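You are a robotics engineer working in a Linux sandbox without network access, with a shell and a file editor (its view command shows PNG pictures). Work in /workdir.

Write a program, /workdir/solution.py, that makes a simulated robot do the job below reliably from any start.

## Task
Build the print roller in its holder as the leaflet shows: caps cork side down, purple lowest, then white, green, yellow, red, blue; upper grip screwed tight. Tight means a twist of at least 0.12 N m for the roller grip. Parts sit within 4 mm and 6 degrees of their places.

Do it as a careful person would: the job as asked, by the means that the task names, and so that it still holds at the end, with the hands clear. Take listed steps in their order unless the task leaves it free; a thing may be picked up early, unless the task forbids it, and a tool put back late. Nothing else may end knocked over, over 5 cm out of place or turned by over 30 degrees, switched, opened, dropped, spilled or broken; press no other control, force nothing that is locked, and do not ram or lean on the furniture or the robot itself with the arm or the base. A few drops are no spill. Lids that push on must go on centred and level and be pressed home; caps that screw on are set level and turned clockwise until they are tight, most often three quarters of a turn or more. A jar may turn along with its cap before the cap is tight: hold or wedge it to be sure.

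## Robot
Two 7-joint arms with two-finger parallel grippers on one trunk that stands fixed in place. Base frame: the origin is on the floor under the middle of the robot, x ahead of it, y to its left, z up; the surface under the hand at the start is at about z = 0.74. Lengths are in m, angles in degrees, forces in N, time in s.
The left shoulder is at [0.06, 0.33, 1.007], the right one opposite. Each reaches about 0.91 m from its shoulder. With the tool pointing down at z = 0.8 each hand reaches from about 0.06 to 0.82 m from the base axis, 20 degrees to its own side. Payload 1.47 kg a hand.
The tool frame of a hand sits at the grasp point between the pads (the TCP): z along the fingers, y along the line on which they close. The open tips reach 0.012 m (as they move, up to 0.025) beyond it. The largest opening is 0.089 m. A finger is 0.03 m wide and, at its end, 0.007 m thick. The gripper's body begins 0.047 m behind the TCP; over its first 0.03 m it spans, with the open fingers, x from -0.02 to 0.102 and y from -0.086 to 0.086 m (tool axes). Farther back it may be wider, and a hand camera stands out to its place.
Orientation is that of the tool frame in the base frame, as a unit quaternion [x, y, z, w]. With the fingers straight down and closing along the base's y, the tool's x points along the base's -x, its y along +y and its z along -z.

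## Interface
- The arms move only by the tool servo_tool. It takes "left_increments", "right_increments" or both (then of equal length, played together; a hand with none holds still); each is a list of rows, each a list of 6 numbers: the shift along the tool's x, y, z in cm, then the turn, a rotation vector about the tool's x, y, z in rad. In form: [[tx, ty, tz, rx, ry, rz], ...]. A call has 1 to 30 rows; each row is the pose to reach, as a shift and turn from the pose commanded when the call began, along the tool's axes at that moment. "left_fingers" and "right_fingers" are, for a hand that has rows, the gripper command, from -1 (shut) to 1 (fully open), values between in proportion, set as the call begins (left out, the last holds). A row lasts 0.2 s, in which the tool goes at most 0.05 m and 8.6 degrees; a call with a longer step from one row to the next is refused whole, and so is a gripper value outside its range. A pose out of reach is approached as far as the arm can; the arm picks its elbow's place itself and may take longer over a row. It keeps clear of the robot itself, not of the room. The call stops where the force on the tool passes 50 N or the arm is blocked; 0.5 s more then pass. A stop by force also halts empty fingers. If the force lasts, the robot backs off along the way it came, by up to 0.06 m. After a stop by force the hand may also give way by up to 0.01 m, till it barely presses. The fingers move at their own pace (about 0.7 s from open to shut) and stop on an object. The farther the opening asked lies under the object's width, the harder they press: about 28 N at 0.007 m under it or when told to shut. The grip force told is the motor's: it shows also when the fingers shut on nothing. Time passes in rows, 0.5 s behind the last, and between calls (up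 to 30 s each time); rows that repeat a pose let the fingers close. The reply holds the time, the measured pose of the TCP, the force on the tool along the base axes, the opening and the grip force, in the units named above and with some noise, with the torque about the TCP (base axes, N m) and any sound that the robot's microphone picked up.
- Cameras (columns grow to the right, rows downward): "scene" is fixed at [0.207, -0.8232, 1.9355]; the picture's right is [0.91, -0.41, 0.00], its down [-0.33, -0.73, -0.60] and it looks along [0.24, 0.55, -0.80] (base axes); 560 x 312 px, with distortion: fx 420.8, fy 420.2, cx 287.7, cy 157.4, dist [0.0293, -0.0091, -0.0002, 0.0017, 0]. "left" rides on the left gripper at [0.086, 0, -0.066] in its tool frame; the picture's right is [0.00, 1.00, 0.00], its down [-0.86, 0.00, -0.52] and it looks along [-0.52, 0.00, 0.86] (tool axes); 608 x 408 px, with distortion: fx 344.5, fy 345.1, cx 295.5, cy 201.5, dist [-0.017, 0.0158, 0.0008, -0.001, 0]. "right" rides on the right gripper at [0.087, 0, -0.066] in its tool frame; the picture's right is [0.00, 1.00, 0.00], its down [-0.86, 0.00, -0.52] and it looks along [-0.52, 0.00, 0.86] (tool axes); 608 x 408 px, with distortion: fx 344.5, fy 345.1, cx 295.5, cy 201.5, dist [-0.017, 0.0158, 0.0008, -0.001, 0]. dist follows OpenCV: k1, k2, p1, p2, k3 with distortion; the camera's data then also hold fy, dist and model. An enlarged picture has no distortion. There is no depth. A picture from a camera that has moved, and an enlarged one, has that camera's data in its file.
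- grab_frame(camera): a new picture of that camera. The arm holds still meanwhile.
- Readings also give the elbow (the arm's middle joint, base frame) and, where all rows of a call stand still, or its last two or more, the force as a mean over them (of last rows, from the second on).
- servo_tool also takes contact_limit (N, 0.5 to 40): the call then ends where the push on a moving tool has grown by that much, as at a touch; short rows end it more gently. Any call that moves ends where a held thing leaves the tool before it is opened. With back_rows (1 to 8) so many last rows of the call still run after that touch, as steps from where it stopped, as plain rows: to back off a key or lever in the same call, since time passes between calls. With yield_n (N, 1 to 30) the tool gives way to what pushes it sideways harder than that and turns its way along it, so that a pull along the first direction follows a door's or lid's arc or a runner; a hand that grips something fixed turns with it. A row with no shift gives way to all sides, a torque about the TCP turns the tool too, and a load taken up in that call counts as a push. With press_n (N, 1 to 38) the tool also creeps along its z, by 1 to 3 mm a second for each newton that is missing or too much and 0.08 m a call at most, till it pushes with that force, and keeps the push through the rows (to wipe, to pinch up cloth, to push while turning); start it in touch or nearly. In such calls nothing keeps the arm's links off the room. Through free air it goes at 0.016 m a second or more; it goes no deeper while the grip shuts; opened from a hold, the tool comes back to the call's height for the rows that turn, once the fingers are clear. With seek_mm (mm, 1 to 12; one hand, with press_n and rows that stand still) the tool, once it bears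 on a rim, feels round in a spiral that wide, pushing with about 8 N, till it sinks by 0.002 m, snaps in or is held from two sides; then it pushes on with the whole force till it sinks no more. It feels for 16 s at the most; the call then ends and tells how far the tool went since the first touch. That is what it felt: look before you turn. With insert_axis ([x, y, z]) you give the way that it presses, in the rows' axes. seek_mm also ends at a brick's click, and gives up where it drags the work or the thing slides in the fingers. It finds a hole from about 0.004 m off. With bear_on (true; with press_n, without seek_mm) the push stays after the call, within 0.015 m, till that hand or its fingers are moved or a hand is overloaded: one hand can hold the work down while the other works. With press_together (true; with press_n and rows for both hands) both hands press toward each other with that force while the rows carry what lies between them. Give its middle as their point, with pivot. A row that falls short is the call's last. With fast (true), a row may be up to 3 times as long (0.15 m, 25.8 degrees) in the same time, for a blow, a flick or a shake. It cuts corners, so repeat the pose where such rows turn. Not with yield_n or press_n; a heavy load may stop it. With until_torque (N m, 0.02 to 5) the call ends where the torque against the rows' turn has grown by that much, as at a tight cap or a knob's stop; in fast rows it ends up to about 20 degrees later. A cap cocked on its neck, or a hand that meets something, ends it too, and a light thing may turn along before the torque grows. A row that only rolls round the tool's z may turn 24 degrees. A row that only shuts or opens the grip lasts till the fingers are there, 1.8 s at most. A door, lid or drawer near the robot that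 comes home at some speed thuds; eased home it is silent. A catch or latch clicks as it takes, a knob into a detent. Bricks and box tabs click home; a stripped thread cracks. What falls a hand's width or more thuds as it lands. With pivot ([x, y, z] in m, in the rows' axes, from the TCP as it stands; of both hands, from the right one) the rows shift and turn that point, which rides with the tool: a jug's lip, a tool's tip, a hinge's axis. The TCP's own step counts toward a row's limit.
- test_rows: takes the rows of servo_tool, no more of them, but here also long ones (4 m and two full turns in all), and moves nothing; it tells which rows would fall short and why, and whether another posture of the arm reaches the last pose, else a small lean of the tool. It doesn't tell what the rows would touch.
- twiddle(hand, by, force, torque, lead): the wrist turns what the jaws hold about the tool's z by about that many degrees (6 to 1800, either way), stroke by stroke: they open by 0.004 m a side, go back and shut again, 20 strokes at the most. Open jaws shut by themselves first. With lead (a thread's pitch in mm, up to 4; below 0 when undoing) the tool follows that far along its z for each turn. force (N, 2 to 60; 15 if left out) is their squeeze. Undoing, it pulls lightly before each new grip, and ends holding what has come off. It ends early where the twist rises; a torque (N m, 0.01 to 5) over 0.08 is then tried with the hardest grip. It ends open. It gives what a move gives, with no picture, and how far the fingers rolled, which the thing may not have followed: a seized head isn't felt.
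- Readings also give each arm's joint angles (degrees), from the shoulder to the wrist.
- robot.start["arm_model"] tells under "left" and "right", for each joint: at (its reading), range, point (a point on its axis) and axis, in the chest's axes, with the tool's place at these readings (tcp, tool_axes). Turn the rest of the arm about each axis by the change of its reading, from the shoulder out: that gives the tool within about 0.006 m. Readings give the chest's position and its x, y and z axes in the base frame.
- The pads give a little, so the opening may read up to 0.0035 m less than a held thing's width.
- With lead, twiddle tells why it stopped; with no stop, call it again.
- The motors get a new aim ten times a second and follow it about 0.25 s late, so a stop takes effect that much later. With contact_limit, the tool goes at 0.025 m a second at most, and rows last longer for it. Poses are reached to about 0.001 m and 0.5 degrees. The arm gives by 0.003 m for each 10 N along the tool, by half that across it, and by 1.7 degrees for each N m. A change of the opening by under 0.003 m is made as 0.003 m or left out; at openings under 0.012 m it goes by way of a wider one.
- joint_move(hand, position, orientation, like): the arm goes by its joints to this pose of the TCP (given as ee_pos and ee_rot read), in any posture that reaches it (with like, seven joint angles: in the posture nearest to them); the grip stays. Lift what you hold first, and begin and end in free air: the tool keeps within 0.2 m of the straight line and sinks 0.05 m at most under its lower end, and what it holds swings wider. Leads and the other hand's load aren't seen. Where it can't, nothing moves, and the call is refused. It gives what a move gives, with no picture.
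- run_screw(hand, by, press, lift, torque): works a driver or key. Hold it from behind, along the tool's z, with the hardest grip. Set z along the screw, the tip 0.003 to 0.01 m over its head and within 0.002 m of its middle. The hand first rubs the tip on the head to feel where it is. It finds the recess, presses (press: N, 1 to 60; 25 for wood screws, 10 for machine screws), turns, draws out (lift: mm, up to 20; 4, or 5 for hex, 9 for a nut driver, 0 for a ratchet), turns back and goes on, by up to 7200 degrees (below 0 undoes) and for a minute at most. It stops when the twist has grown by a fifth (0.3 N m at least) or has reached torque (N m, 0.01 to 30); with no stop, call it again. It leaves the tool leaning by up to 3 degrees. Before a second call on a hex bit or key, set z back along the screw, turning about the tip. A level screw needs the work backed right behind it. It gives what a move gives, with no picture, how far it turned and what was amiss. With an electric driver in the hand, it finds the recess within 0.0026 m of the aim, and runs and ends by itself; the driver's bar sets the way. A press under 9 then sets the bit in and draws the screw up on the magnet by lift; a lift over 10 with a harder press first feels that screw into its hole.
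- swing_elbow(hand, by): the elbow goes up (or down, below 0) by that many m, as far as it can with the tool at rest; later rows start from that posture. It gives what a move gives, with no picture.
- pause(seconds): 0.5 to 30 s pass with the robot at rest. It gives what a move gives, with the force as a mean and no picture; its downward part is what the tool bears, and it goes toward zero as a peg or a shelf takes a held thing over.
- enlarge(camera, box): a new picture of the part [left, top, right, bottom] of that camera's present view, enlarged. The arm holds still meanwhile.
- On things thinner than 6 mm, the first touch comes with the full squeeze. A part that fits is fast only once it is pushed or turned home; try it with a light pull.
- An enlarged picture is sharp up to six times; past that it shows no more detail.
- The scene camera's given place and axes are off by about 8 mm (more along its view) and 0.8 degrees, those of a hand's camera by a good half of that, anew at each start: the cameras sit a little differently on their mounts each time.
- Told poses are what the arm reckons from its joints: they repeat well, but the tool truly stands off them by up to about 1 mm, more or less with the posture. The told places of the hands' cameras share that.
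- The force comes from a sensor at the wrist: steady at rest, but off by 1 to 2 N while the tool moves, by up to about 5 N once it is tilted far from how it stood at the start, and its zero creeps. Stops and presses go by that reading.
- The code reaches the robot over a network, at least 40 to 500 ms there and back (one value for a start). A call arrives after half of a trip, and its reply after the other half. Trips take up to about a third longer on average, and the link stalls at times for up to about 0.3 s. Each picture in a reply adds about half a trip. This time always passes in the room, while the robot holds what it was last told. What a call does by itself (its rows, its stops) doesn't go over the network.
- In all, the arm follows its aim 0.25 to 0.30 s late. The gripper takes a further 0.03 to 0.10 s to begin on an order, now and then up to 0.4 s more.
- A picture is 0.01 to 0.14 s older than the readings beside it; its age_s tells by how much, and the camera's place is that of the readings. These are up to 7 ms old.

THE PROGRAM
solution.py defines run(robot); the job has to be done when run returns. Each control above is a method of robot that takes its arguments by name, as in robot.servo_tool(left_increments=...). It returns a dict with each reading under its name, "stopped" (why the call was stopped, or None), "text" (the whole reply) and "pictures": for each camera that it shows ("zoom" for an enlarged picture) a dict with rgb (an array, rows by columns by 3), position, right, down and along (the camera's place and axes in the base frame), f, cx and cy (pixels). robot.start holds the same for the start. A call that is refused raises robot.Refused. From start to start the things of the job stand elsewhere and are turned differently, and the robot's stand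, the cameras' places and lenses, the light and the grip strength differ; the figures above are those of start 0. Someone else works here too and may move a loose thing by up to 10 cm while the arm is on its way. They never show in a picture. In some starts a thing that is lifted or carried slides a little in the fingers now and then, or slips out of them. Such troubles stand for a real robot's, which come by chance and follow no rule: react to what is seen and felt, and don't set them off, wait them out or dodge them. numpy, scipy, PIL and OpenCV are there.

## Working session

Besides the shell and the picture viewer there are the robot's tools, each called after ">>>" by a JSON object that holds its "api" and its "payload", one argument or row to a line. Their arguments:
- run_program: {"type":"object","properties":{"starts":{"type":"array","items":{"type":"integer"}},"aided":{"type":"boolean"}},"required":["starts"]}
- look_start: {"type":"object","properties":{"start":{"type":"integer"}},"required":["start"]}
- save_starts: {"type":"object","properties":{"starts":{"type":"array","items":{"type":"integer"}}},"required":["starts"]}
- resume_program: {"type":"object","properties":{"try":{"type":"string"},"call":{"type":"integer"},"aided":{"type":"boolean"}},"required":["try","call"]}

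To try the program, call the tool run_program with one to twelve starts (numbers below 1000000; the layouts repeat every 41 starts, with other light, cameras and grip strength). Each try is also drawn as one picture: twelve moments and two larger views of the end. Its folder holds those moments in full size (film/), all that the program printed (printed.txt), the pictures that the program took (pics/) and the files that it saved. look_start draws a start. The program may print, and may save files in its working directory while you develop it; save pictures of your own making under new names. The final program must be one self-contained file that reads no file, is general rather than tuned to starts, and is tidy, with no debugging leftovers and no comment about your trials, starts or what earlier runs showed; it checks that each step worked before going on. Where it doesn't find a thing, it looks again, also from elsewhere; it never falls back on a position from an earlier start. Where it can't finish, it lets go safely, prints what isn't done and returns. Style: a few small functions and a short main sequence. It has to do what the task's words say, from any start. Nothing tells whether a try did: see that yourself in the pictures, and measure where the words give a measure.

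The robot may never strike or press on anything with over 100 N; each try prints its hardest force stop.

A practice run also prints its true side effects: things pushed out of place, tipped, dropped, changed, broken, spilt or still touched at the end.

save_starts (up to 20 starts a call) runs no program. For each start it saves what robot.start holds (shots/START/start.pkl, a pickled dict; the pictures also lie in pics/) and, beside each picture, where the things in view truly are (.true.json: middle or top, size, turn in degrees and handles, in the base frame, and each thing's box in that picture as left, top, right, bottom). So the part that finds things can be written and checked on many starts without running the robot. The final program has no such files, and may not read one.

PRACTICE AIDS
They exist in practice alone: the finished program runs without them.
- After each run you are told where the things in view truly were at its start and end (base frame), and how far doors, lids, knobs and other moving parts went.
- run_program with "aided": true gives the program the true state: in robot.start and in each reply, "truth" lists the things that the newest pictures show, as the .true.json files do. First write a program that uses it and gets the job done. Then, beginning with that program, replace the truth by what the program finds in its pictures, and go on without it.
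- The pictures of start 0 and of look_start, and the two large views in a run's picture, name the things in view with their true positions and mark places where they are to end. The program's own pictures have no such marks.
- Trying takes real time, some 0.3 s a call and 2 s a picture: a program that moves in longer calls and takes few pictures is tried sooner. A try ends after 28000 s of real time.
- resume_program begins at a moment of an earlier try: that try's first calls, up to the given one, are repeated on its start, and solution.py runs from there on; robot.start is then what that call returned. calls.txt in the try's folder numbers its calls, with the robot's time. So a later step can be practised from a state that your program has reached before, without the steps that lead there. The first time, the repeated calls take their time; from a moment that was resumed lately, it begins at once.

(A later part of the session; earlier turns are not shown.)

```bash
cd /workdir && cat src/d_find.py src/e_arm.py
```

```text
# ---------------------------------------------------------------- finding things on the table

TABLE = 0.74
CELL = 2 * MM
ANY = (-99, 999)
TINTS = {  # ranges of hue, saturation, and brightness against the table around
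    "purple": ((245, 290), (0.3, 1), ANY), "white": (ANY, (0, 0.22), (1.2, 99)),
    "green": ((110, 165), (0.3, 1), ANY), "yellow": ((39, 70), (0.2, 1), ANY),
    "red": ((-20, 13), (0.35, 1), ANY), "blue": ((195, 240), (0.3, 1), ANY),
    "wood": ((17, 63), (0.17, 0.66), ANY), "dark": (ANY, (0, 0.35), (0, 0.78))}


class Stance:
    """A way for a thing to rest: its pose at the origin, its tinted patches, and what it lies on."""

    def __init__(self, pose, patches, yaws=(0,), on=()):
        self.pose, self.patches, self.yaws, self.on = pose, patches, yaws, list(on)

    @functools.cache
    def stencil(self, shape):
        """Weights, seen from above, that are positive on the shape and negative on a band round it."""
        span = np.arange(-60, 61) * CELL
        back = inverse(self.pose)
        points = carried(back, [(x, y, -MM) for x in span for y in span])
        inside = shape.hides(points, carried(back, 9 * UP)).reshape(len(span), -1).astype(np.float32)
        band = cv2.dilate(inside, np.ones((9, 9))) - cv2.dilate(inside, np.ones((3, 3)))
        edge = 60 - int(np.hypot(*(np.argwhere(band) - 60).T).max().clip(max=60))
        return (inside / inside.sum() - band / band.sum())[edge:121 - edge, edge:121 - edge]


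class Kind:
    """A kind of thing, with its width between the fingers (mm) and the stances that only a fall brings about."""

    def __init__(self, name, shape, stances=(), width=0, upsets=()):
        self.name, self.shape, self.width = name, shape, width * MM
        self.stances, self.upsets = list(stances), list(upsets)


class Thing:
    def __init__(self, kind, pose):
        self.kind, self.shape, self.pose = kind, kind.shape, pose

    @property
    def middle(self):
        return carried(self.pose, self.shape.middle)

    def distance(self, points):
        return self.shape.distance(carried(inverse(self.pose), points))

    def balls(self, low=0.0, high=None):
        """Balls (x, y, z, radius) that cover the thing between these heights on its axis."""
        heights = np.linspace(low, high or self.shape.length, int(self.shape.length / 0.02) + 2)
        return np.column_stack([carried(self.pose, np.outer(heights, UP)), np.full(len(heights), self.shape.radius)])


def upright(shape, tint, yaws=(0,)):
    return Stance(np.eye(4), [(tint, shape)], yaws)


def lying(patches, height, middle, dip, step, on=()):
    """The axis along x and a flat up, with the point at middle on the axis at this height (mm)."""
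    pose = shift(z=height * MM) @ turn("y", 90 + dip) @ turn("z", 30) @ shift(z=-middle * MM)
    return Stance(pose, patches, range(0, 360, step), on)


def cap_kind(tint):
    overturned = Stance(shift(z=CAP.length) @ turn("x", 180), [("wood", washer(circle(37), hexagon(16.75), 6))])
    return Kind(f"{tint} cap", CAP, [upright(CAP, tint)], 41, [lying([(tint, CAP)], 20, 6, 0, 10), overturned])


AXLE_PATCHES = [("wood", Shape([HANDLE])), ("white", Shape([ROD]))]
KINDS = {kind.name: kind for kind in [
    Kind("holder", HOLDER, [upright(Shape([(PLATE, 0, 8, circle(56))]), "blue", range(-90, 90, 10))]),
    Kind("axle rest", REST, [upright(Shape([(BOARD, 0, 19)]), "wood", range(0, 180, 4))]),
    Kind("axle", AXLE, [lying(AXLE_PATCHES, 23, 104.5, 0, 3, [REST]), lying(AXLE_PATCHES, 11, 104.5, 0, 3)], 25),
    Kind("core", CORE, [upright(CORE, "dark"), lying([("dark", CORE)], 13.3, 64.5, 4.7, 5)], 16),
    Kind("upper grip", GRIP, [lying([("wood", GRIP)], 11, 35, 0, 10), upright(GRIP, "wood")], 22),
    *map(cap_kind, ["purple", "white", "green", "yellow", "red", "blue"]),
    Kind("cork ring", RING, [upright(RING, "wood")], 31),
    Kind("end disc", DISC, [upright(DISC, "dark")], 36),
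    Kind("bottle cap", BOTTLE_CAP, [upright(BOTTLE_CAP, tint) for tint in ("white", "yellow", "purple")])]}


class Plan:
    """The table from above, as a wide view shows it; rows run along x and columns along y."""

    def __init__(self, view):
        self.view = view
        grid = np.mgrid[0.22:1.05:CELL, -0.75:0.75:CELL].transpose(1, 2, 0)
        points = np.dstack([grid, np.full(grid.shape[:2], TABLE + 10 * MM)])
        coarse = view.shows(points[::4, ::4].reshape(-1, 3)).reshape(points[::4, ::4, 0].shape)
        rows, columns = np.nonzero(coarse)
        crop = np.s_[4 * rows.min():4 * rows.max(), 4 * columns.min():4 * columns.max()]
        self.points, self.shown = points[crop], coarse.repeat(4, 0).repeat(4, 1)[crop]
        rgb = view.sample(cv2.GaussianBlur(view.rgb, (0, 0), 0.6), view.project(self.points))
        table = np.median(rgb[self.shown], 0)
        self.grey = np.where(self.shown, rgb.mean(2), table.mean())
        hue, saturation, _ = cv2.split(cv2.cvtColor((rgb / table).astype(np.float32), cv2.COLOR_RGB2HSV))
        around = cv2.medianBlur(self.grey.astype(np.uint8), 41)
        colours = (hue + 30) % 360 - 30, saturation, self.grey / (around + 1.0)
        self.tinted = {tint: np.all([(low <= value) & (value <= high) for value, (low, high) in zip(colours, ranges)],
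                                    0).astype(np.float32) * self.shown for tint, ranges in TINTS.items()}

    def matches(self, stance):
        """The scores and poses of the places where the stance's patches match."""
        scores = np.mean([[cv2.filter2D(self.tinted[tint], -1, turned(stance.stencil(shape), yaw),
                                        borderType=cv2.BORDER_CONSTANT) for yaw in stance.yaws]
                          for tint, shape in stance.patches], 0)
        best = scores.max(0)
        while best.max() > 0.45:
            row, column = np.unravel_index(best.argmax(), best.shape)
            yaw = stance.yaws[scores[:, row, column].argmax()]
            yield best[row, column], shift(*self.points[row, column, :2], TABLE) @ turn("z", yaw) @ stance.pose
            best[max(0, row - 12):row + 13, max(0, column - 12):column + 13] = 0

    def cover(self, stance, pose):
        """The share of each patch that has its tint here, for the patches in sight."""
        eye, corner = self.view.pose[:3, 3], self.points[0, 0]
        for tint, shape in stance.patches:
            points = carried(pose, shape.inner_points())
            points = points[self.view.shows(points)]
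            if len(points) > 0.7 * len(shape.inner_points()):
                seen = eye + (points - eye) * (corner[2] - eye[2]) / (points[:, 2:] - eye[2])
                yield self.view.sample(self.tinted[tint], (seen - corner)[None, :, 1::-1] / CELL).mean()

    def lines(self, mask, length):
        """The points of the mask that lie in straight runs of this length (x, y in cells)."""
        inner = cv2.erode(self.shown.astype(np.uint8), np.ones((7, 7)), borderValue=0)
        wide = cv2.dilate(inner * (mask > 0), np.ones((3, 3)))
        return self.points[cv2.morphologyEx(wide, cv2.MORPH_OPEN, np.ones(length), borderValue=0) > 0]


def turned(image, degrees):
    middle = (len(image) - 1) / 2
    return cv2.warpAffine(image, cv2.getRotationMatrix2D((middle, middle), degrees, 1), image.shape)


def fit_resting(view, shape, pose, reach, yaws=(0,)):
    """Fits a thing that rests near this pose; returns its pose and the confirmed share of its edges."""
    middle = shift(*carried(pose, shape.middle))
    start = best_overlap(view, shape, [middle @ turn("z", yaw) @ inverse(middle) @ pose for yaw in yaws], reach)
    expected = shift(z=pose[2, 3] - start[2, 3]) @ start
    return fit_edges(view, shape, start, expected, shift(*carried(start, shape.middle)), [5, 5, 0.3, 0.2, 0.2, 5])


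def fit_fallen(view, thing):
    """Fits a thing that may lean, or lie higher than was thought; returns its pose and the confirmed share."""
    shape, middle, fits = thing.shape, shift(*thing.middle), []
    for rise, azimuth in itertools.product((2 * MM, 10 * MM), range(0, 360, 60)):
        tilt = turn("z", azimuth) @ turn("y", min(12, 0.8 / shape.length)) @ turn("z", -azimuth)
        guess = shift(z=rise) @ middle @ tilt @ inverse(middle) @ thing.pose
        pose = best_overlap(view, shape, [guess @ turn("z", roll) for roll in range(0, 60, 10)], 15 * MM)
        for _ in range(3):
            pose, share = fit_edges(view, shape, pose, pose, shift(*carried(pose, shape.middle)), [5] * 6)
        fits.append((pose, share))
    return max(fits, key=lambda fit: fit[1])


def spot(plans, kind, count, known, least=0.2, fallen=False):
    """Up to count things of this kind that match at least so well, the surest first, apart from the known things.

    A fallen one may also be upset, or lie on a wider thing."""
    def beneath(thing, others):
        plumb = np.linspace(thing.middle, [*thing.middle[:2], TABLE], 4)
        return [other.shape for other in others if other.distance(plumb).min() < 8 * MM]

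    sightings, found = [], []
    for plan, stance in itertools.product(plans if count > 0 else [], kind.stances + kind.upsets * fallen):
        for score, pose in itertools.islice(plan.matches(stance), 12 if fallen else count + 3):
            yaws = range(0, 60, 10) if len(stance.yaws) == 1 else (-3, 0, 3) + (177, 180, 183) * (kind.shape is REST)
            pose, share = fit_resting(plan.view, kind.shape, pose, 8 * MM, yaws)
            covers = [cover for other in plans for cover in other.cover(stance, pose)]
            worth = score * share * np.sum(covers) / (len(covers) + 0.1) * (0.7 if stance in kind.stances[1:] else 1)
            under = beneath(Thing(kind, pose), known)
            borne = all(shape.radius > kind.shape.radius for shape in under) if fallen else under == stance.on
            if worth > least and borne:
                sightings.append((worth, Thing(kind, pose)))
    for _, thing in sorted(sightings, key=lambda sighting: -sighting[0]):
        if not beneath(thing, found):
            found.append(thing)
    return found[:count]


def leaflet_foot(plans, holder):
    """Points (x, y) on the leaflets' lower edges: long, sharp steps from the table to white."""
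    steps = [plan.lines(np.roll(plan.grey, -2, 0) > 1.3 * np.roll(plan.grey, 2, 0).clip(np.median(plan.grey)), (1, 40))
             for plan in plans]
    points = np.vstack(steps)[:, :2]
    points = np.unique(points[points[:, 0] > holder.middle[0] + 0.14].round(2), axis=0)
    return points[points[:, 0] < points[:, 0].min(initial=9) + 0.05]


def wall_side(plans):
    """The y of the wooden trim where the table meets the wall on the left, or else of the views' far edge."""
    trim = np.vstack([plan.lines(plan.tinted["wood"], (100, 1)) for plan in plans])[:, 1]
    return trim[trim > 0.42].min(initial=0.68)

# ---------------------------------------------------------------- the arms

class Trouble(Exception):
    """A step did not work."""


HOME = np.array([3, -42, 0, 110, 0, 75, 0]) * DEG
CAMERA = shift(0.086, 0, -0.066) @ turn("y", -31.1) @ turn("z", 90)
FULL_OPENING = 0.089


def tip_length(opening):
    """How far the finger tips reach beyond the TCP; they swing forward as they close."""
    return np.sqrt(0.054 ** 2 - ((opening - 0.018) / 2) ** 2) - 0.029


def finger_shape(opening):
    gap, tip = opening / 2 / MM, tip_length(opening) / MM
    blocks = [(15.5, 0, 7.5, tip - 45, tip + 0.5), (9, 7, 13, tip - 45, tip - 7), (11, 2, 40, -70, tip - 38)]
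    return Shape([(rectangle(-half, half, *sorted([side * (gap + inner), side * (gap + outer)])), low, high)
                  for half, inner, outer, low, high in blocks for side in (-1, 1)])


def hand_balls(opening):
    """Balls (x, y, z, radius) that cover the hand, in the tool frame."""
    gap, tip = opening / 2 / MM, tip_length(opening) / MM
    half = [(x, gap + 4, tip - back, 4.5) for x in (-10.5, 0, 10.5) for back in (4.5, 14, 26, 38)]
    half += [(0, gap + 8, tip - 24, 9), (0, gap + 10, tip - 44, 13), (0, gap + 28, -66, 18),
             (0, 30, -70, 25), (0, 22, -100, 32), (0, 14, -130, 38)]
    middle = [(0, 0, -70, 25), (-40, 0, -83, 21), (-40, 0, -103, 21), (88, 0, -68, 22), (66, 0, -85, 11),
              (48, 0, -98, 11), (0, 0, -165, 55), (0, 0, -210, 52), (0, 0, -250, 52)]
    return np.array(half + [(x, -y, z, radius) for x, y, z, radius in half] + middle) * MM


def placed(pose, balls):
    return np.column_stack([carried(pose, balls[:, :3]), balls[:, 3]])


class Chain:
    """An arm's kinematics, from the model that the robot tells."""

    def __init__(self, start, side):
        model = start["arm_model"][side]
        chest = frame(np.array(start["chest axes"]).T, start["chest position"])
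        self.zero, self.range = np.array(model["at"]) * DEG, np.array(model["range"]) * DEG
        self.points = carried(chest, model["point"])
        self.axes = np.array(model["axis"]) @ chest[:3, :3].T
        self.axes /= np.linalg.norm(self.axes, axis=1, keepdims=True)
        self.tool = chest @ frame(np.array(model["tool_axes"]).T, model["tcp"])
        self.shoulder = self.points[0]

    def forward(self, joints):
        """The tool's pose, and each joint's point and axis."""
        pose, points, axes = np.eye(4), [], []
        for point, axis, angle in zip(self.points, self.axes, joints - self.zero):
            points.append(pose[:3, :3] @ point + pose[:3, 3])
            axes.append(pose[:3, :3] @ axis)
            swing = rotation_by(axis * angle)
            pose = pose @ frame(swing, point - swing @ point)
        return pose @ self.tool, np.array(points), np.array(axes)

    def solve(self, target, joints, ease=0.0):
        """Joints near the given ones that reach the target, or None. Ease draws them to a plain posture."""
        low, high = self.range[:, 0] + 6 * DEG, self.range[:, 1] - 6 * DEG
        low[3] = 27 * DEG
        for count in range(60):
            pose, points, axes = self.forward(joints)
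            miss = np.r_[target[:3, 3] - pose[:3, 3], 0.2 * cv2.Rodrigues(target[:3, :3] @ pose[:3, :3].T)[0][:, 0]]
            easing = ease if count < 25 else 0.0
            if not easing and np.linalg.norm(miss) < 0.2 * MM:
                return joints
            rates = np.vstack([np.cross(axes, pose[:3, 3] - points).T, 0.2 * axes.T])
            back = rates.T @ np.linalg.inv(rates @ rates.T + 1e-5 * np.eye(6))
            pull = -easing * joints * [0.3, 0, 1, 0, 0.3, 0, 0.1]
            change = back @ miss + pull - back @ (rates @ pull)
            joints = np.clip(joints + change * min(1, 0.3 / np.abs(change).max()), low, high)
        return None

    def postures(self, target):
        """Elbow-up postures that reach the target, the plainest first."""
        way = target[:3, 3] - 0.247 * target[:3, 2] - self.shoulder
        if np.linalg.norm(way) > 0.725:
            return
        swing = heading(way) * self.axes[0, 2]
        for roll, bend in ((0, 30), (0, -30), (80, 50), (-80, 50), (140, 60), (-140, 60)):
            seed = np.array([swing, 15, 0, 110, roll, bend, 0]) * DEG
            pose, _, axes = self.forward(seed)
            twist = np.arctan2(np.cross(pose[:3, 1], target[:3, 1]) @ axes[6], pose[:3, 1] @ target[:3, 1])
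            seed[6] = np.clip(twist, -160 * DEG, 160 * DEG)
            joints = self.solve(target, seed, ease=0.3)
            if joints is not None and (abs(joints / DEG - [0, 0, 0, 0, roll, 0, 0])[:5:2] < [110, 75, 100]).all():
                yield joints

    def balls(self, joints, hand):
        """Balls that cover the forearm and the hand."""
        pose, points, _ = self.forward(joints)
        forearm = np.column_stack([np.linspace(points[3], points[5], 6), np.linspace(0.075, 0.06, 6)])
        return np.vstack([forearm, placed(pose, hand)])


class Arm:
    """One arm with its hand and camera; it keeps the last readings and the pose last commanded."""

    def __init__(self, robot, side):
        self.robot, self.side = robot, side
        self.chain = Chain(robot.start, side)
        self.mount, self.mount_error = CAMERA, np.eye(4)
        self.waiting = self.chain.balls(HOME, hand_balls(FULL_OPENING))
        self.held, self.in_hand = None, None
        self.note(robot.start)

    def note(self, reply, aim=None):
        def read(name):
            return np.array(reply[f"{self.side}_{name}"], float)

        self.pose = frame(Rotation.from_quat(read("ee_rot")).as_matrix(), read("ee_pos"))
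        self.joints, self.opening = read("joint angles") * DEG, float(read("opening"))
        self.force = read("ft_force")
        arrived = aim is not None and not reply["stopped"] and distance(self.pose, aim) < 3 * MM
        self.aim = aim if arrived else self.pose
        return reply

    def balls(self, joints):
        """Balls that cover the forearm, the hand and what it holds."""
        load = [Thing(self.held.kind, self.in_hand).balls()] if self.held else []
        return self.chain.balls(joints, np.vstack([hand_balls(self.opening)] + load))

    def play(self, poses, opening=None, **options):
        """Moves the tool through these poses; returns why it stopped, or None."""
        if opening is not None:
            options[f"{self.side}_fingers"] = float(np.clip(2 * opening / FULL_OPENING - 1, -1, 1))
        for first in range(0, len(poses), 30):
            batch = poses[first:first + 30]
            rows = [as_step(inverse(self.aim) @ pose) * [100, 100, 100, 1, 1, 1] for pose in batch]
            options[f"{self.side}_increments"] = np.array(rows).tolist()
            stopped = self.note(self.robot.servo_tool(**options), batch[-1])["stopped"]
            if stopped:
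                return stopped
        return None

    def slide(self, target, pace=0.03, **options):
        """Moves the tool in a straight line, by pace a row; returns why it stopped, or None."""
        start, step = self.aim, as_step(inverse(self.aim) @ target)
        count = int(max(np.linalg.norm(step[:3]) / pace, np.linalg.norm(step[3:]) / (6 * DEG))) + 1
        stopped = self.play([start @ nudge(step * (k + 1) / count) for k in range(count)], **options)
        if stopped:
            done = as_step(inverse(start) @ self.pose)[:3] @ step[:3] / (step[:3] @ step[:3] + 1e-12)
            self.aim = start @ nudge(step * np.clip(done, 0, 1))
        return stopped

    def rock(self, point, degrees):
        """Rolls the tool once round a cone about the point while it pushes down a little."""
        pivot, start = shift(*point), self.aim
        angles = np.arange(17) * np.pi / 6
        rolls = np.column_stack([np.cos(angles), np.sin(angles), np.sin(2 * angles)])
        rolls[[0, 1, -2, -1]] *= [[0], [0.5], [0.5], [0]]
        self.play([shift(z=-4 * MM) @ pivot @ frame(rotation_by(roll * degrees * DEG)) @ inverse(pivot) @ start
                   for roll in rolls])
        self.aim = shift(z=-4 * MM) @ start

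    def settle(self, target):
        """Comes down on the target from above, and again until the readings agree with it."""
        for _ in range(5):
            self.slide(shift(z=8 * MM) @ target)
            self.slide(target, pace=5 * MM)
            if np.linalg.norm((self.pose - target)[:2, 3]) < 0.45 * MM:
                return
            self.aim = frame(self.aim[:3, :3], self.pose[:3, 3])

    def weigh(self):
        """The downward force on the tool at rest."""
        self.note(self.robot.pause(seconds=1), self.aim)
        return -self.force[2]

    def set_fingers(self, opening):
        self.play([self.aim] * 2, opening)

    def swing(self, joints):
        """Goes by the joints to a posture; returns why it stopped, or None."""
        target = self.chain.forward(joints)[0]
        try:
            reply = self.robot.joint_move(hand=self.side, position=target[:3, 3].tolist(), like=(joints / DEG).tolist(),
                                          orientation=Rotation.from_matrix(target[:3, :3]).as_quat().tolist())
            return self.note(reply, target)["stopped"]
        except self.robot.Refused:  # as where two joints line up: the same way then goes in rows
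            way = np.linspace(self.joints, joints, int(abs(joints - self.joints).sum() / (4 * DEG)) + 2)
            return self.play([self.chain.forward(posture)[0] for posture in way[1:]])

    def look(self, at=None, screens=()):
        """A picture from the hand's camera, enlarged on the balls (x, y, z, radius) if any are given."""
        if at is None:
            picture = self.robot.grab_frame(camera=self.side)["pictures"][self.side]
        else:
            picture = self.robot.enlarge(camera=self.side, box=self.box_round(np.array(at)))["pictures"]["zoom"]
        view = View(picture, self.mount_error, screens)
        view.tool = view.told @ inverse(self.mount)
        view.screens.append(Thing(Kind("fingers", finger_shape(self.opening)), view.tool))
        return view

    def box_round(self, balls):
        picture = self.robot.start["pictures"][self.side]
        size = np.array(picture["rgb"].shape[1::-1])
        local = carried(inverse(self.pose @ self.mount @ self.mount_error), balls[:, :3])
        pixels = np.array([picture["cx"], picture["cy"]]) + picture["f"] * local[:, :2] / local[:, 2:]
        radii = picture["f"] * balls[:, 3:] / local[:, 2:]
        low, high = (pixels - radii).min(0), (pixels + radii).max(0)
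        half = size * np.clip(((high - low) / size).max(), 1 / 6, 0.98) / 2
        middle = np.clip((low + high) / 2, half, size - half)
        return [int(edge) for edge in np.r_[middle - half, middle + half]]
```

```bash
cd /workdir && cat src/f_bench.py src/h_main.py
```

```text
# ---------------------------------------------------------------- the bench: what stands where, and moving about it

SURVEY = [(x, side * y) for side in (1, -1) for x, y in [(0.56, 0.03), (0.68, 0.28), (0.46, 0.28), (0.42, 0.18)]]
WIDER_SURVEY = [(x, side * y) for side in (1, -1) for x, y in [(0.38, 0.1), (0.72, 0.1), (0.74, 0.33), (0.5, 0.36)]]


class Bench:
    def __init__(self, robot):
        self.arms = [Arm(robot, "left"), Arm(robot, "right")]
        self.loose, self.built = [], []
        self.failed = []  # the tool's poses in the grasps that did not work
        self.sought = []  # the place over the part that was last sought
        self.foot = np.zeros((0, 2))  # points on the lower edges of the leaflets
        self.floor, self.wall = TABLE + CORE.length, 0.46  # the arms keep above and within these until the first survey

    def clearance(self, balls, ignore=()):
        """The least gap between the balls and the room or its things."""
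        points, radii = balls[:, :3], balls[:, 3]
        x, y, z = points.T
        leaflets = np.maximum(0.85 * (self.foot[:, :1] + 0.6 * (z - TABLE) - x), abs(self.foot[:, 1:] - y) - 5 * MM)
        above = z - self.floor + np.where(radii < 5 * MM, 8 * MM, 0)  # finger tips may skim the table
        gaps = [above, self.wall - y, leaflets.min(0, initial=9)]
        for thing in self.loose + self.built:
            bounds = np.linalg.norm(points - thing.middle, axis=1) - thing.shape.length / 2 - thing.shape.radius
            if thing not in ignore and (bounds - radii).min() < 0.06:
                gaps.append(thing.distance(points))
        return (np.min(gaps, 0) - radii).min()

    def room(self, arm, balls, ignore=()):
        """The clearance of an arm's balls, also from the other arm where that waits."""
        other = next(other for other in self.arms if other is not arm).waiting
        between = np.linalg.norm(balls[:, None, :3] - other[:, :3], axis=2) - balls[:, 3:] - other[:, 3]
        return min(self.clearance(balls, ignore), between.min() - 0.01)

    def passable(self, arm, route, drift):
        """Whether the straight ways in joint space between these postures are free; long swings may drift so far."""
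        ends = [self.room(arm, arm.balls(route[k])) for k in (0, -1)]
        for leg, (first, last) in enumerate(zip(route, route[1:])):
            sweep = abs(last - first).max()
            for share in np.linspace(0, 1, int(sweep * 40) + 2):
                least = min(0.02, ends[0] + 0.04 * (leg + share), ends[1] + 0.04 * (len(route) - 1 - leg - share))
                least += drift * min(1, 2 * sweep * min(share, 1 - share))
                if self.room(arm, arm.balls(first + share * (last - first))) < least - 6 * MM:
                    return False
        return True

    def route(self, arm, goal):
        """The postures on the arm's lowest free way to the goal, or None."""
        for via, drift, height in itertools.product(([], [HOME]), (0.04, 0.02, 0), (0, 0.86, 0.93, 1.0, 1.07, 1.14)):
            stops = [raised(arm, arm.joints, height), *via, raised(arm, goal, height), goal]
            stops = [stop for stop, before in zip(stops, [arm.joints] + stops) if stop is not before]
            if self.passable(arm, [arm.joints] + stops, drift):
                return stops
        return None

    def travel(self, arm, goal):
        """Takes the arm to a posture, with the other arm out of the way."""
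        for other in self.arms:
            if other is not arm and goal is not HOME and abs(other.joints - HOME).max() > 15 * DEG:
                self.travel(other, HOME)
        stops = self.route(arm, goal)
        if stops is None:
            raise Trouble(f"the {arm.side} arm has no free way")
        for stop in stops:
            stopped = arm.swing(stop)
            if stopped:
                raise Trouble(f"the {arm.side} arm was stopped on its way: {stopped}")

    def posture(self, arm, poses, ignore=(), opening=None, margin=2 * MM):
        """Joints for the first pose, from which the tool can slide through the others; or None."""
        hand = hand_balls(opening or arm.opening)
        for first in itertools.islice(arm.chain.postures(poses[0]), 2):
            joints = first
            for pose in poses:
                joints = arm.chain.solve(pose, joints)
                if joints is None:
                    break
                balls = arm.chain.balls(joints, hand)
                if self.room(arm, balls, ignore) < margin or (balls @ [0, 1, 0, 1.5]).max() > self.wall:
                    break
            else:
                return first
        return None

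    def views_from(self, arm, places):
        """Wide views straight down from those of the places (x, y) that lie on the arm's side."""
        for x, y in places:
            joints = self.posture(arm, [shift(x, y, 1.09) @ leaning(0, 31)]) if y * arm.chain.shoulder[1] > 0 else None
            if joints is not None:
                self.travel(arm, joints)
                yield arm.look(screens=self.built[1:])

    def look_at(self, balls, ways):
        """An enlarged view of the balls from the first of these offsets that a camera can reach."""
        point = balls[:, :3].mean(0)
        arms = sorted(self.arms, key=lambda arm: np.linalg.norm(arm.pose[:3, 3] - point))
        for arm, way, aside, lean in itertools.product(arms, ways, (0, -30, 30, -60, 60), (45, 31, 58, 15, 0)):
            tool = leaning(heading(point - arm.chain.shoulder) + aside, lean)
            right, down, ahead = -(tool @ CAMERA)[:3, :3].T @ way
            if abs(right) < 0.55 * ahead and -0.4 * ahead < down < 0.05 * ahead:
                joints = self.posture(arm, [shift(*point + way - (tool @ CAMERA)[:3, 3]) @ tool], margin=0.02)
                if joints is not None and self.route(arm, joints):
                    self.travel(arm, joints)
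                    return arm.look(balls)
        raise Trouble("no camera gets a clear view")

    def survey(self, names):
        """Looks the table over for the named parts and for what else stands on it; if parts lack, from more places."""
        plans, holder = [], self.built[:1]
        for places in (SURVEY + self.sought, WIDER_SURVEY):
            plans += [Plan(view) for arm in self.arms for view in self.views_from(arm, places)]
            if self.floor > TABLE:
                self.floor, self.foot, self.wall = TABLE, leaflet_foot(plans, holder[0]), wall_side(plans)
            self.loose = spot(plans, KINDS["axle rest"], 1, holder)
            for name, kind in KINDS.items():
                self.loose += spot(plans, kind, names.count(name), holder + self.loose, 0.4)
            for thing in self.parts(names[0]) if self.sought else ():
                self.examine(thing)
            for name, count in self.lacking(names).items():
                guesses = spot(plans, KINDS[name], count + 2, holder + self.loose, 0.12, fallen=True)
                self.loose += itertools.islice(filter(self.examine, guesses), count)
            self.loose += spot(plans, KINDS["bottle cap"], 9, holder + self.loose)
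            if not self.lacking(names):
                break

    def lacking(self, names):
        return collections.Counter(names) - collections.Counter(thing.kind.name for thing in self.loose)

    def seek(self, thing):
        """Makes later surveys also look from right over this thing."""
        self.sought = [np.clip(thing.middle[:2], [0.4, -0.45], [0.72, 0.38])]

    def parts(self, name):
        """The loose things of this name: one that lies on another first, then those near the holder."""
        things = [thing for thing in self.loose if thing.kind.name == name]
        holder = self.built[0].middle
        return sorted(things, key=lambda thing: np.linalg.norm(thing.middle - holder) - 100 * thing.middle[2])

    def examine(self, thing):
        """Looks closely at a part that may have fallen, from the holder's far side; returns whether it is there."""
        away = heading(thing.middle - self.built[0].middle)
        ways = [carried(turn("z", away + aside), [0.11, 0, 0.18]) for aside in sorted(range(-180, 180, 45), key=abs)]
        try:
            view = self.look_at(thing.balls() + [0, 0, 0, 20 * MM], ways)
        except Trouble:
            return False
        view.screens += self.built[1:]
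        resting = fit_resting(view, thing.shape, thing.pose, 15 * MM, range(-30, 30, 3))
        fallen = fit_fallen(view, thing)
        pose, share = fallen if fallen[1] > resting[1] + 0.07 else resting
        if share > 0.6:
            thing.pose = pose
        return share > 0.6


def raised(arm, joints, height):
    """The posture with the tool lifted to this height, and drawn in as far as that needs."""
    pose = arm.chain.forward(joints)[0]
    inward = (arm.chain.shoulder - pose[:3, 3]) * [1, 1, 0]
    for share in (0, 0.07, 0.15) if pose[2, 3] < height - 0.02 else ():
        lifted = arm.chain.solve(shift(*inward * share) @ shift(z=height - pose[2, 3]) @ pose, joints)
        if lifted is not None:
            return lifted
    return joints


def calibrate(bench, arm):
    """Finds the holder, and from its looks on several sides how the hand's camera truly sits."""
    sightings = (spot([Plan(view)], KINDS["holder"], 1, []) for view in bench.views_from(arm, SURVEY + WIDER_SURVEY))
    holder = next(itertools.chain.from_iterable(sightings), None)
    if holder is None:
        raise Trouble("the holder is not in sight")
    top, views, seen, mounts = carried(holder.pose, HOLDER.length * UP), [], [], []
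    for aside, lean in ((-45, 12), (45, 12), (35, 50), (0, 31), (-35, 50)):
        tool = leaning(heading(top - arm.chain.shoulder) + aside, lean)
        eye = top - (tool @ CAMERA)[:3, :3] @ [0, -0.03, 0.26]
        joints = bench.posture(arm, [shift(*eye - (tool @ CAMERA)[:3, 3]) @ tool])
        if joints is not None:
            bench.travel(arm, joints)
            view = arm.look(holder.balls())
            depths = [shift(*view.pose[:3, 2] * depth * MM) @ holder.pose for depth in range(-18, 19, 4)]
            pose = best_overlap(view, HOLDER, depths, 12 * MM)
            for _ in range(2):
                pose, share = fit_edges(view, HOLDER, pose, pose, pose, [8, 8, 8, 2, 2, 2])
            if share > 0.65:
                views.append(view)
                seen.append(inverse(view.pose) @ pose)
                mounts.append(as_step(inverse(CAMERA) @ inverse(arm.pose) @ view.told))
    if len(views) < 3:
        raise Trouble(f"the {arm.side} camera does not show the holder well")

    def stand(values):
        return shift(*holder.pose[:3, 3] + values[6:9]) @ turn("z", heading(holder.pose[:3, 0]) + values[9] / DEG)

    def misses(values):
        back, error = inverse(stand(values)), nudge(values[:6])
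        steps = [as_step(back @ view.told @ error @ pose) for view, pose in zip(views, seen)]
        return np.r_[(np.array(steps) / np.repeat([0.5 * MM, 0.1 * DEG], 3)).ravel(),
                     values[:6] / np.repeat([5 * MM, 0.5 * DEG], 3), (stand(values)[2, 3] - TABLE) / (0.5 * MM)]

    values = least_squares(misses, np.zeros(10), x_scale=MM, loss="soft_l1").x
    arm.mount, arm.mount_error = CAMERA @ nudge(np.mean(mounts, 0)), nudge(values[:6])
    bench.built = [Thing(holder.kind, stand(values))]


# ---------------------------------------------------------------- the job

ORDER = ["axle", "core", "purple cap", "cork ring", "white cap", "cork ring", "green cap", "cork ring", "yellow cap",
         "cork ring", "red cap", "cork ring", "blue cap", "end disc", "upper grip"]


def reset(bench, thing):
    """Picks a thing up and sets it on a free spot, as upright as the hands can."""
    for stance in sorted(thing.kind.stances + thing.kind.upsets, key=lambda stance: -stance.pose[2, 2]):
        way = plan_pick(bench, thing, lambda arm, in_hand: plan_rest(bench, arm, thing, in_hand, stance))
        if way:
            pick(bench, thing, *way)
            return set_down(bench, way[0], stance)
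    raise Trouble(f"the hands have no way to the {thing.kind.name}")


def take(bench, things):
    """Picks one of the things up so that it can go on; if it rests awkwardly, it is first set down another way."""
    kind = things[0].kind
    for _ in range(4):
        for thing in things:
            bench.seek(thing)
            if kind.shape is GRIP:
                find_hole(bench, thing)
            way = plan_pick(bench, thing, lambda arm, in_hand: plan_entry(bench, arm, kind, in_hand) is not None)
            if way:
                pick(bench, thing, *way)
                return way[0]
        reset(bench, things[0])
    raise Trouble(f"the {kind.name} cannot be held so that it goes on")


def upset(thing):
    return thing.shape is CAP and thing.pose[2, 2] < 0.7


def right_cap(bench, cap):
    """Turns a fallen cap cork side down; only then does its colour show well, so the table is surveyed again."""
    for _ in range(4):
        bench.seek(cap)
        if upset(cap) and bench.examine(cap):
            reset(bench, cap)
    bench.survey(missing(bench))


def add_part(bench, name):
    for cap in filter(upset, bench.parts(name)):
        right_cap(bench, cap)
    things = [thing for thing in bench.parts(name) if not upset(thing)]
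    if not things:
        raise Trouble(f"no {name} lies ready in sight")
    put_on(bench, take(bench, things))
    if not seated(bench, KINDS[name]):
        raise Trouble(f"the {name} is not in its place")


def missing(bench):
    return ORDER[len(bench.built[1:]):]


def free_hands(bench):
    """Sets down what a hand still holds, and opens the fingers."""
    for arm in bench.arms:
        arm.note(arm.robot.pause(seconds=1))
        if holds(arm):
            stances = arm.held.kind.stances + arm.held.kind.upsets
            free = [stance for stance in stances if plan_rest(bench, arm, arm.held, arm.in_hand, stance)]
            set_down(bench, arm, (free + stances)[0])
        arm.held = None
        arm.set_fingers(0.06)


def take_stock(bench):
    """Finds out afresh what is built and where the other parts are."""
    free_hands(bench)
    if bench.floor > TABLE:
        for arm in bench.arms:
            arm.swing(HOME)
        for arm in bench.arms:
            calibrate(bench, arm)
    elif missing(bench):
        seated(bench, KINDS[missing(bench)[0]])
    if missing(bench):
        bench.survey(missing(bench))


def run(robot):
    bench, undone = Bench(robot), None
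    for _ in range(12):
        try:
            take_stock(bench)
            for name in missing(bench):
                add_part(bench, name)
            tighten(bench)
            undone = None
            break
        except (Trouble, robot.Refused) as trouble:
            print(f"Setback: {trouble}.")
            undone = [f"putting the {name} on" for name in missing(bench)] + ["tightening the upper grip"]
    try:
        free_hands(bench)
        for arm in bench.arms:
            bench.travel(arm, HOME)
    except (Trouble, robot.Refused) as trouble:
        print(f"The arms stay where they are: {trouble}.")
    print("Not done: " + ", ".join(undone) + "." if undone else "The roller is built and its upper grip is tight.")
```

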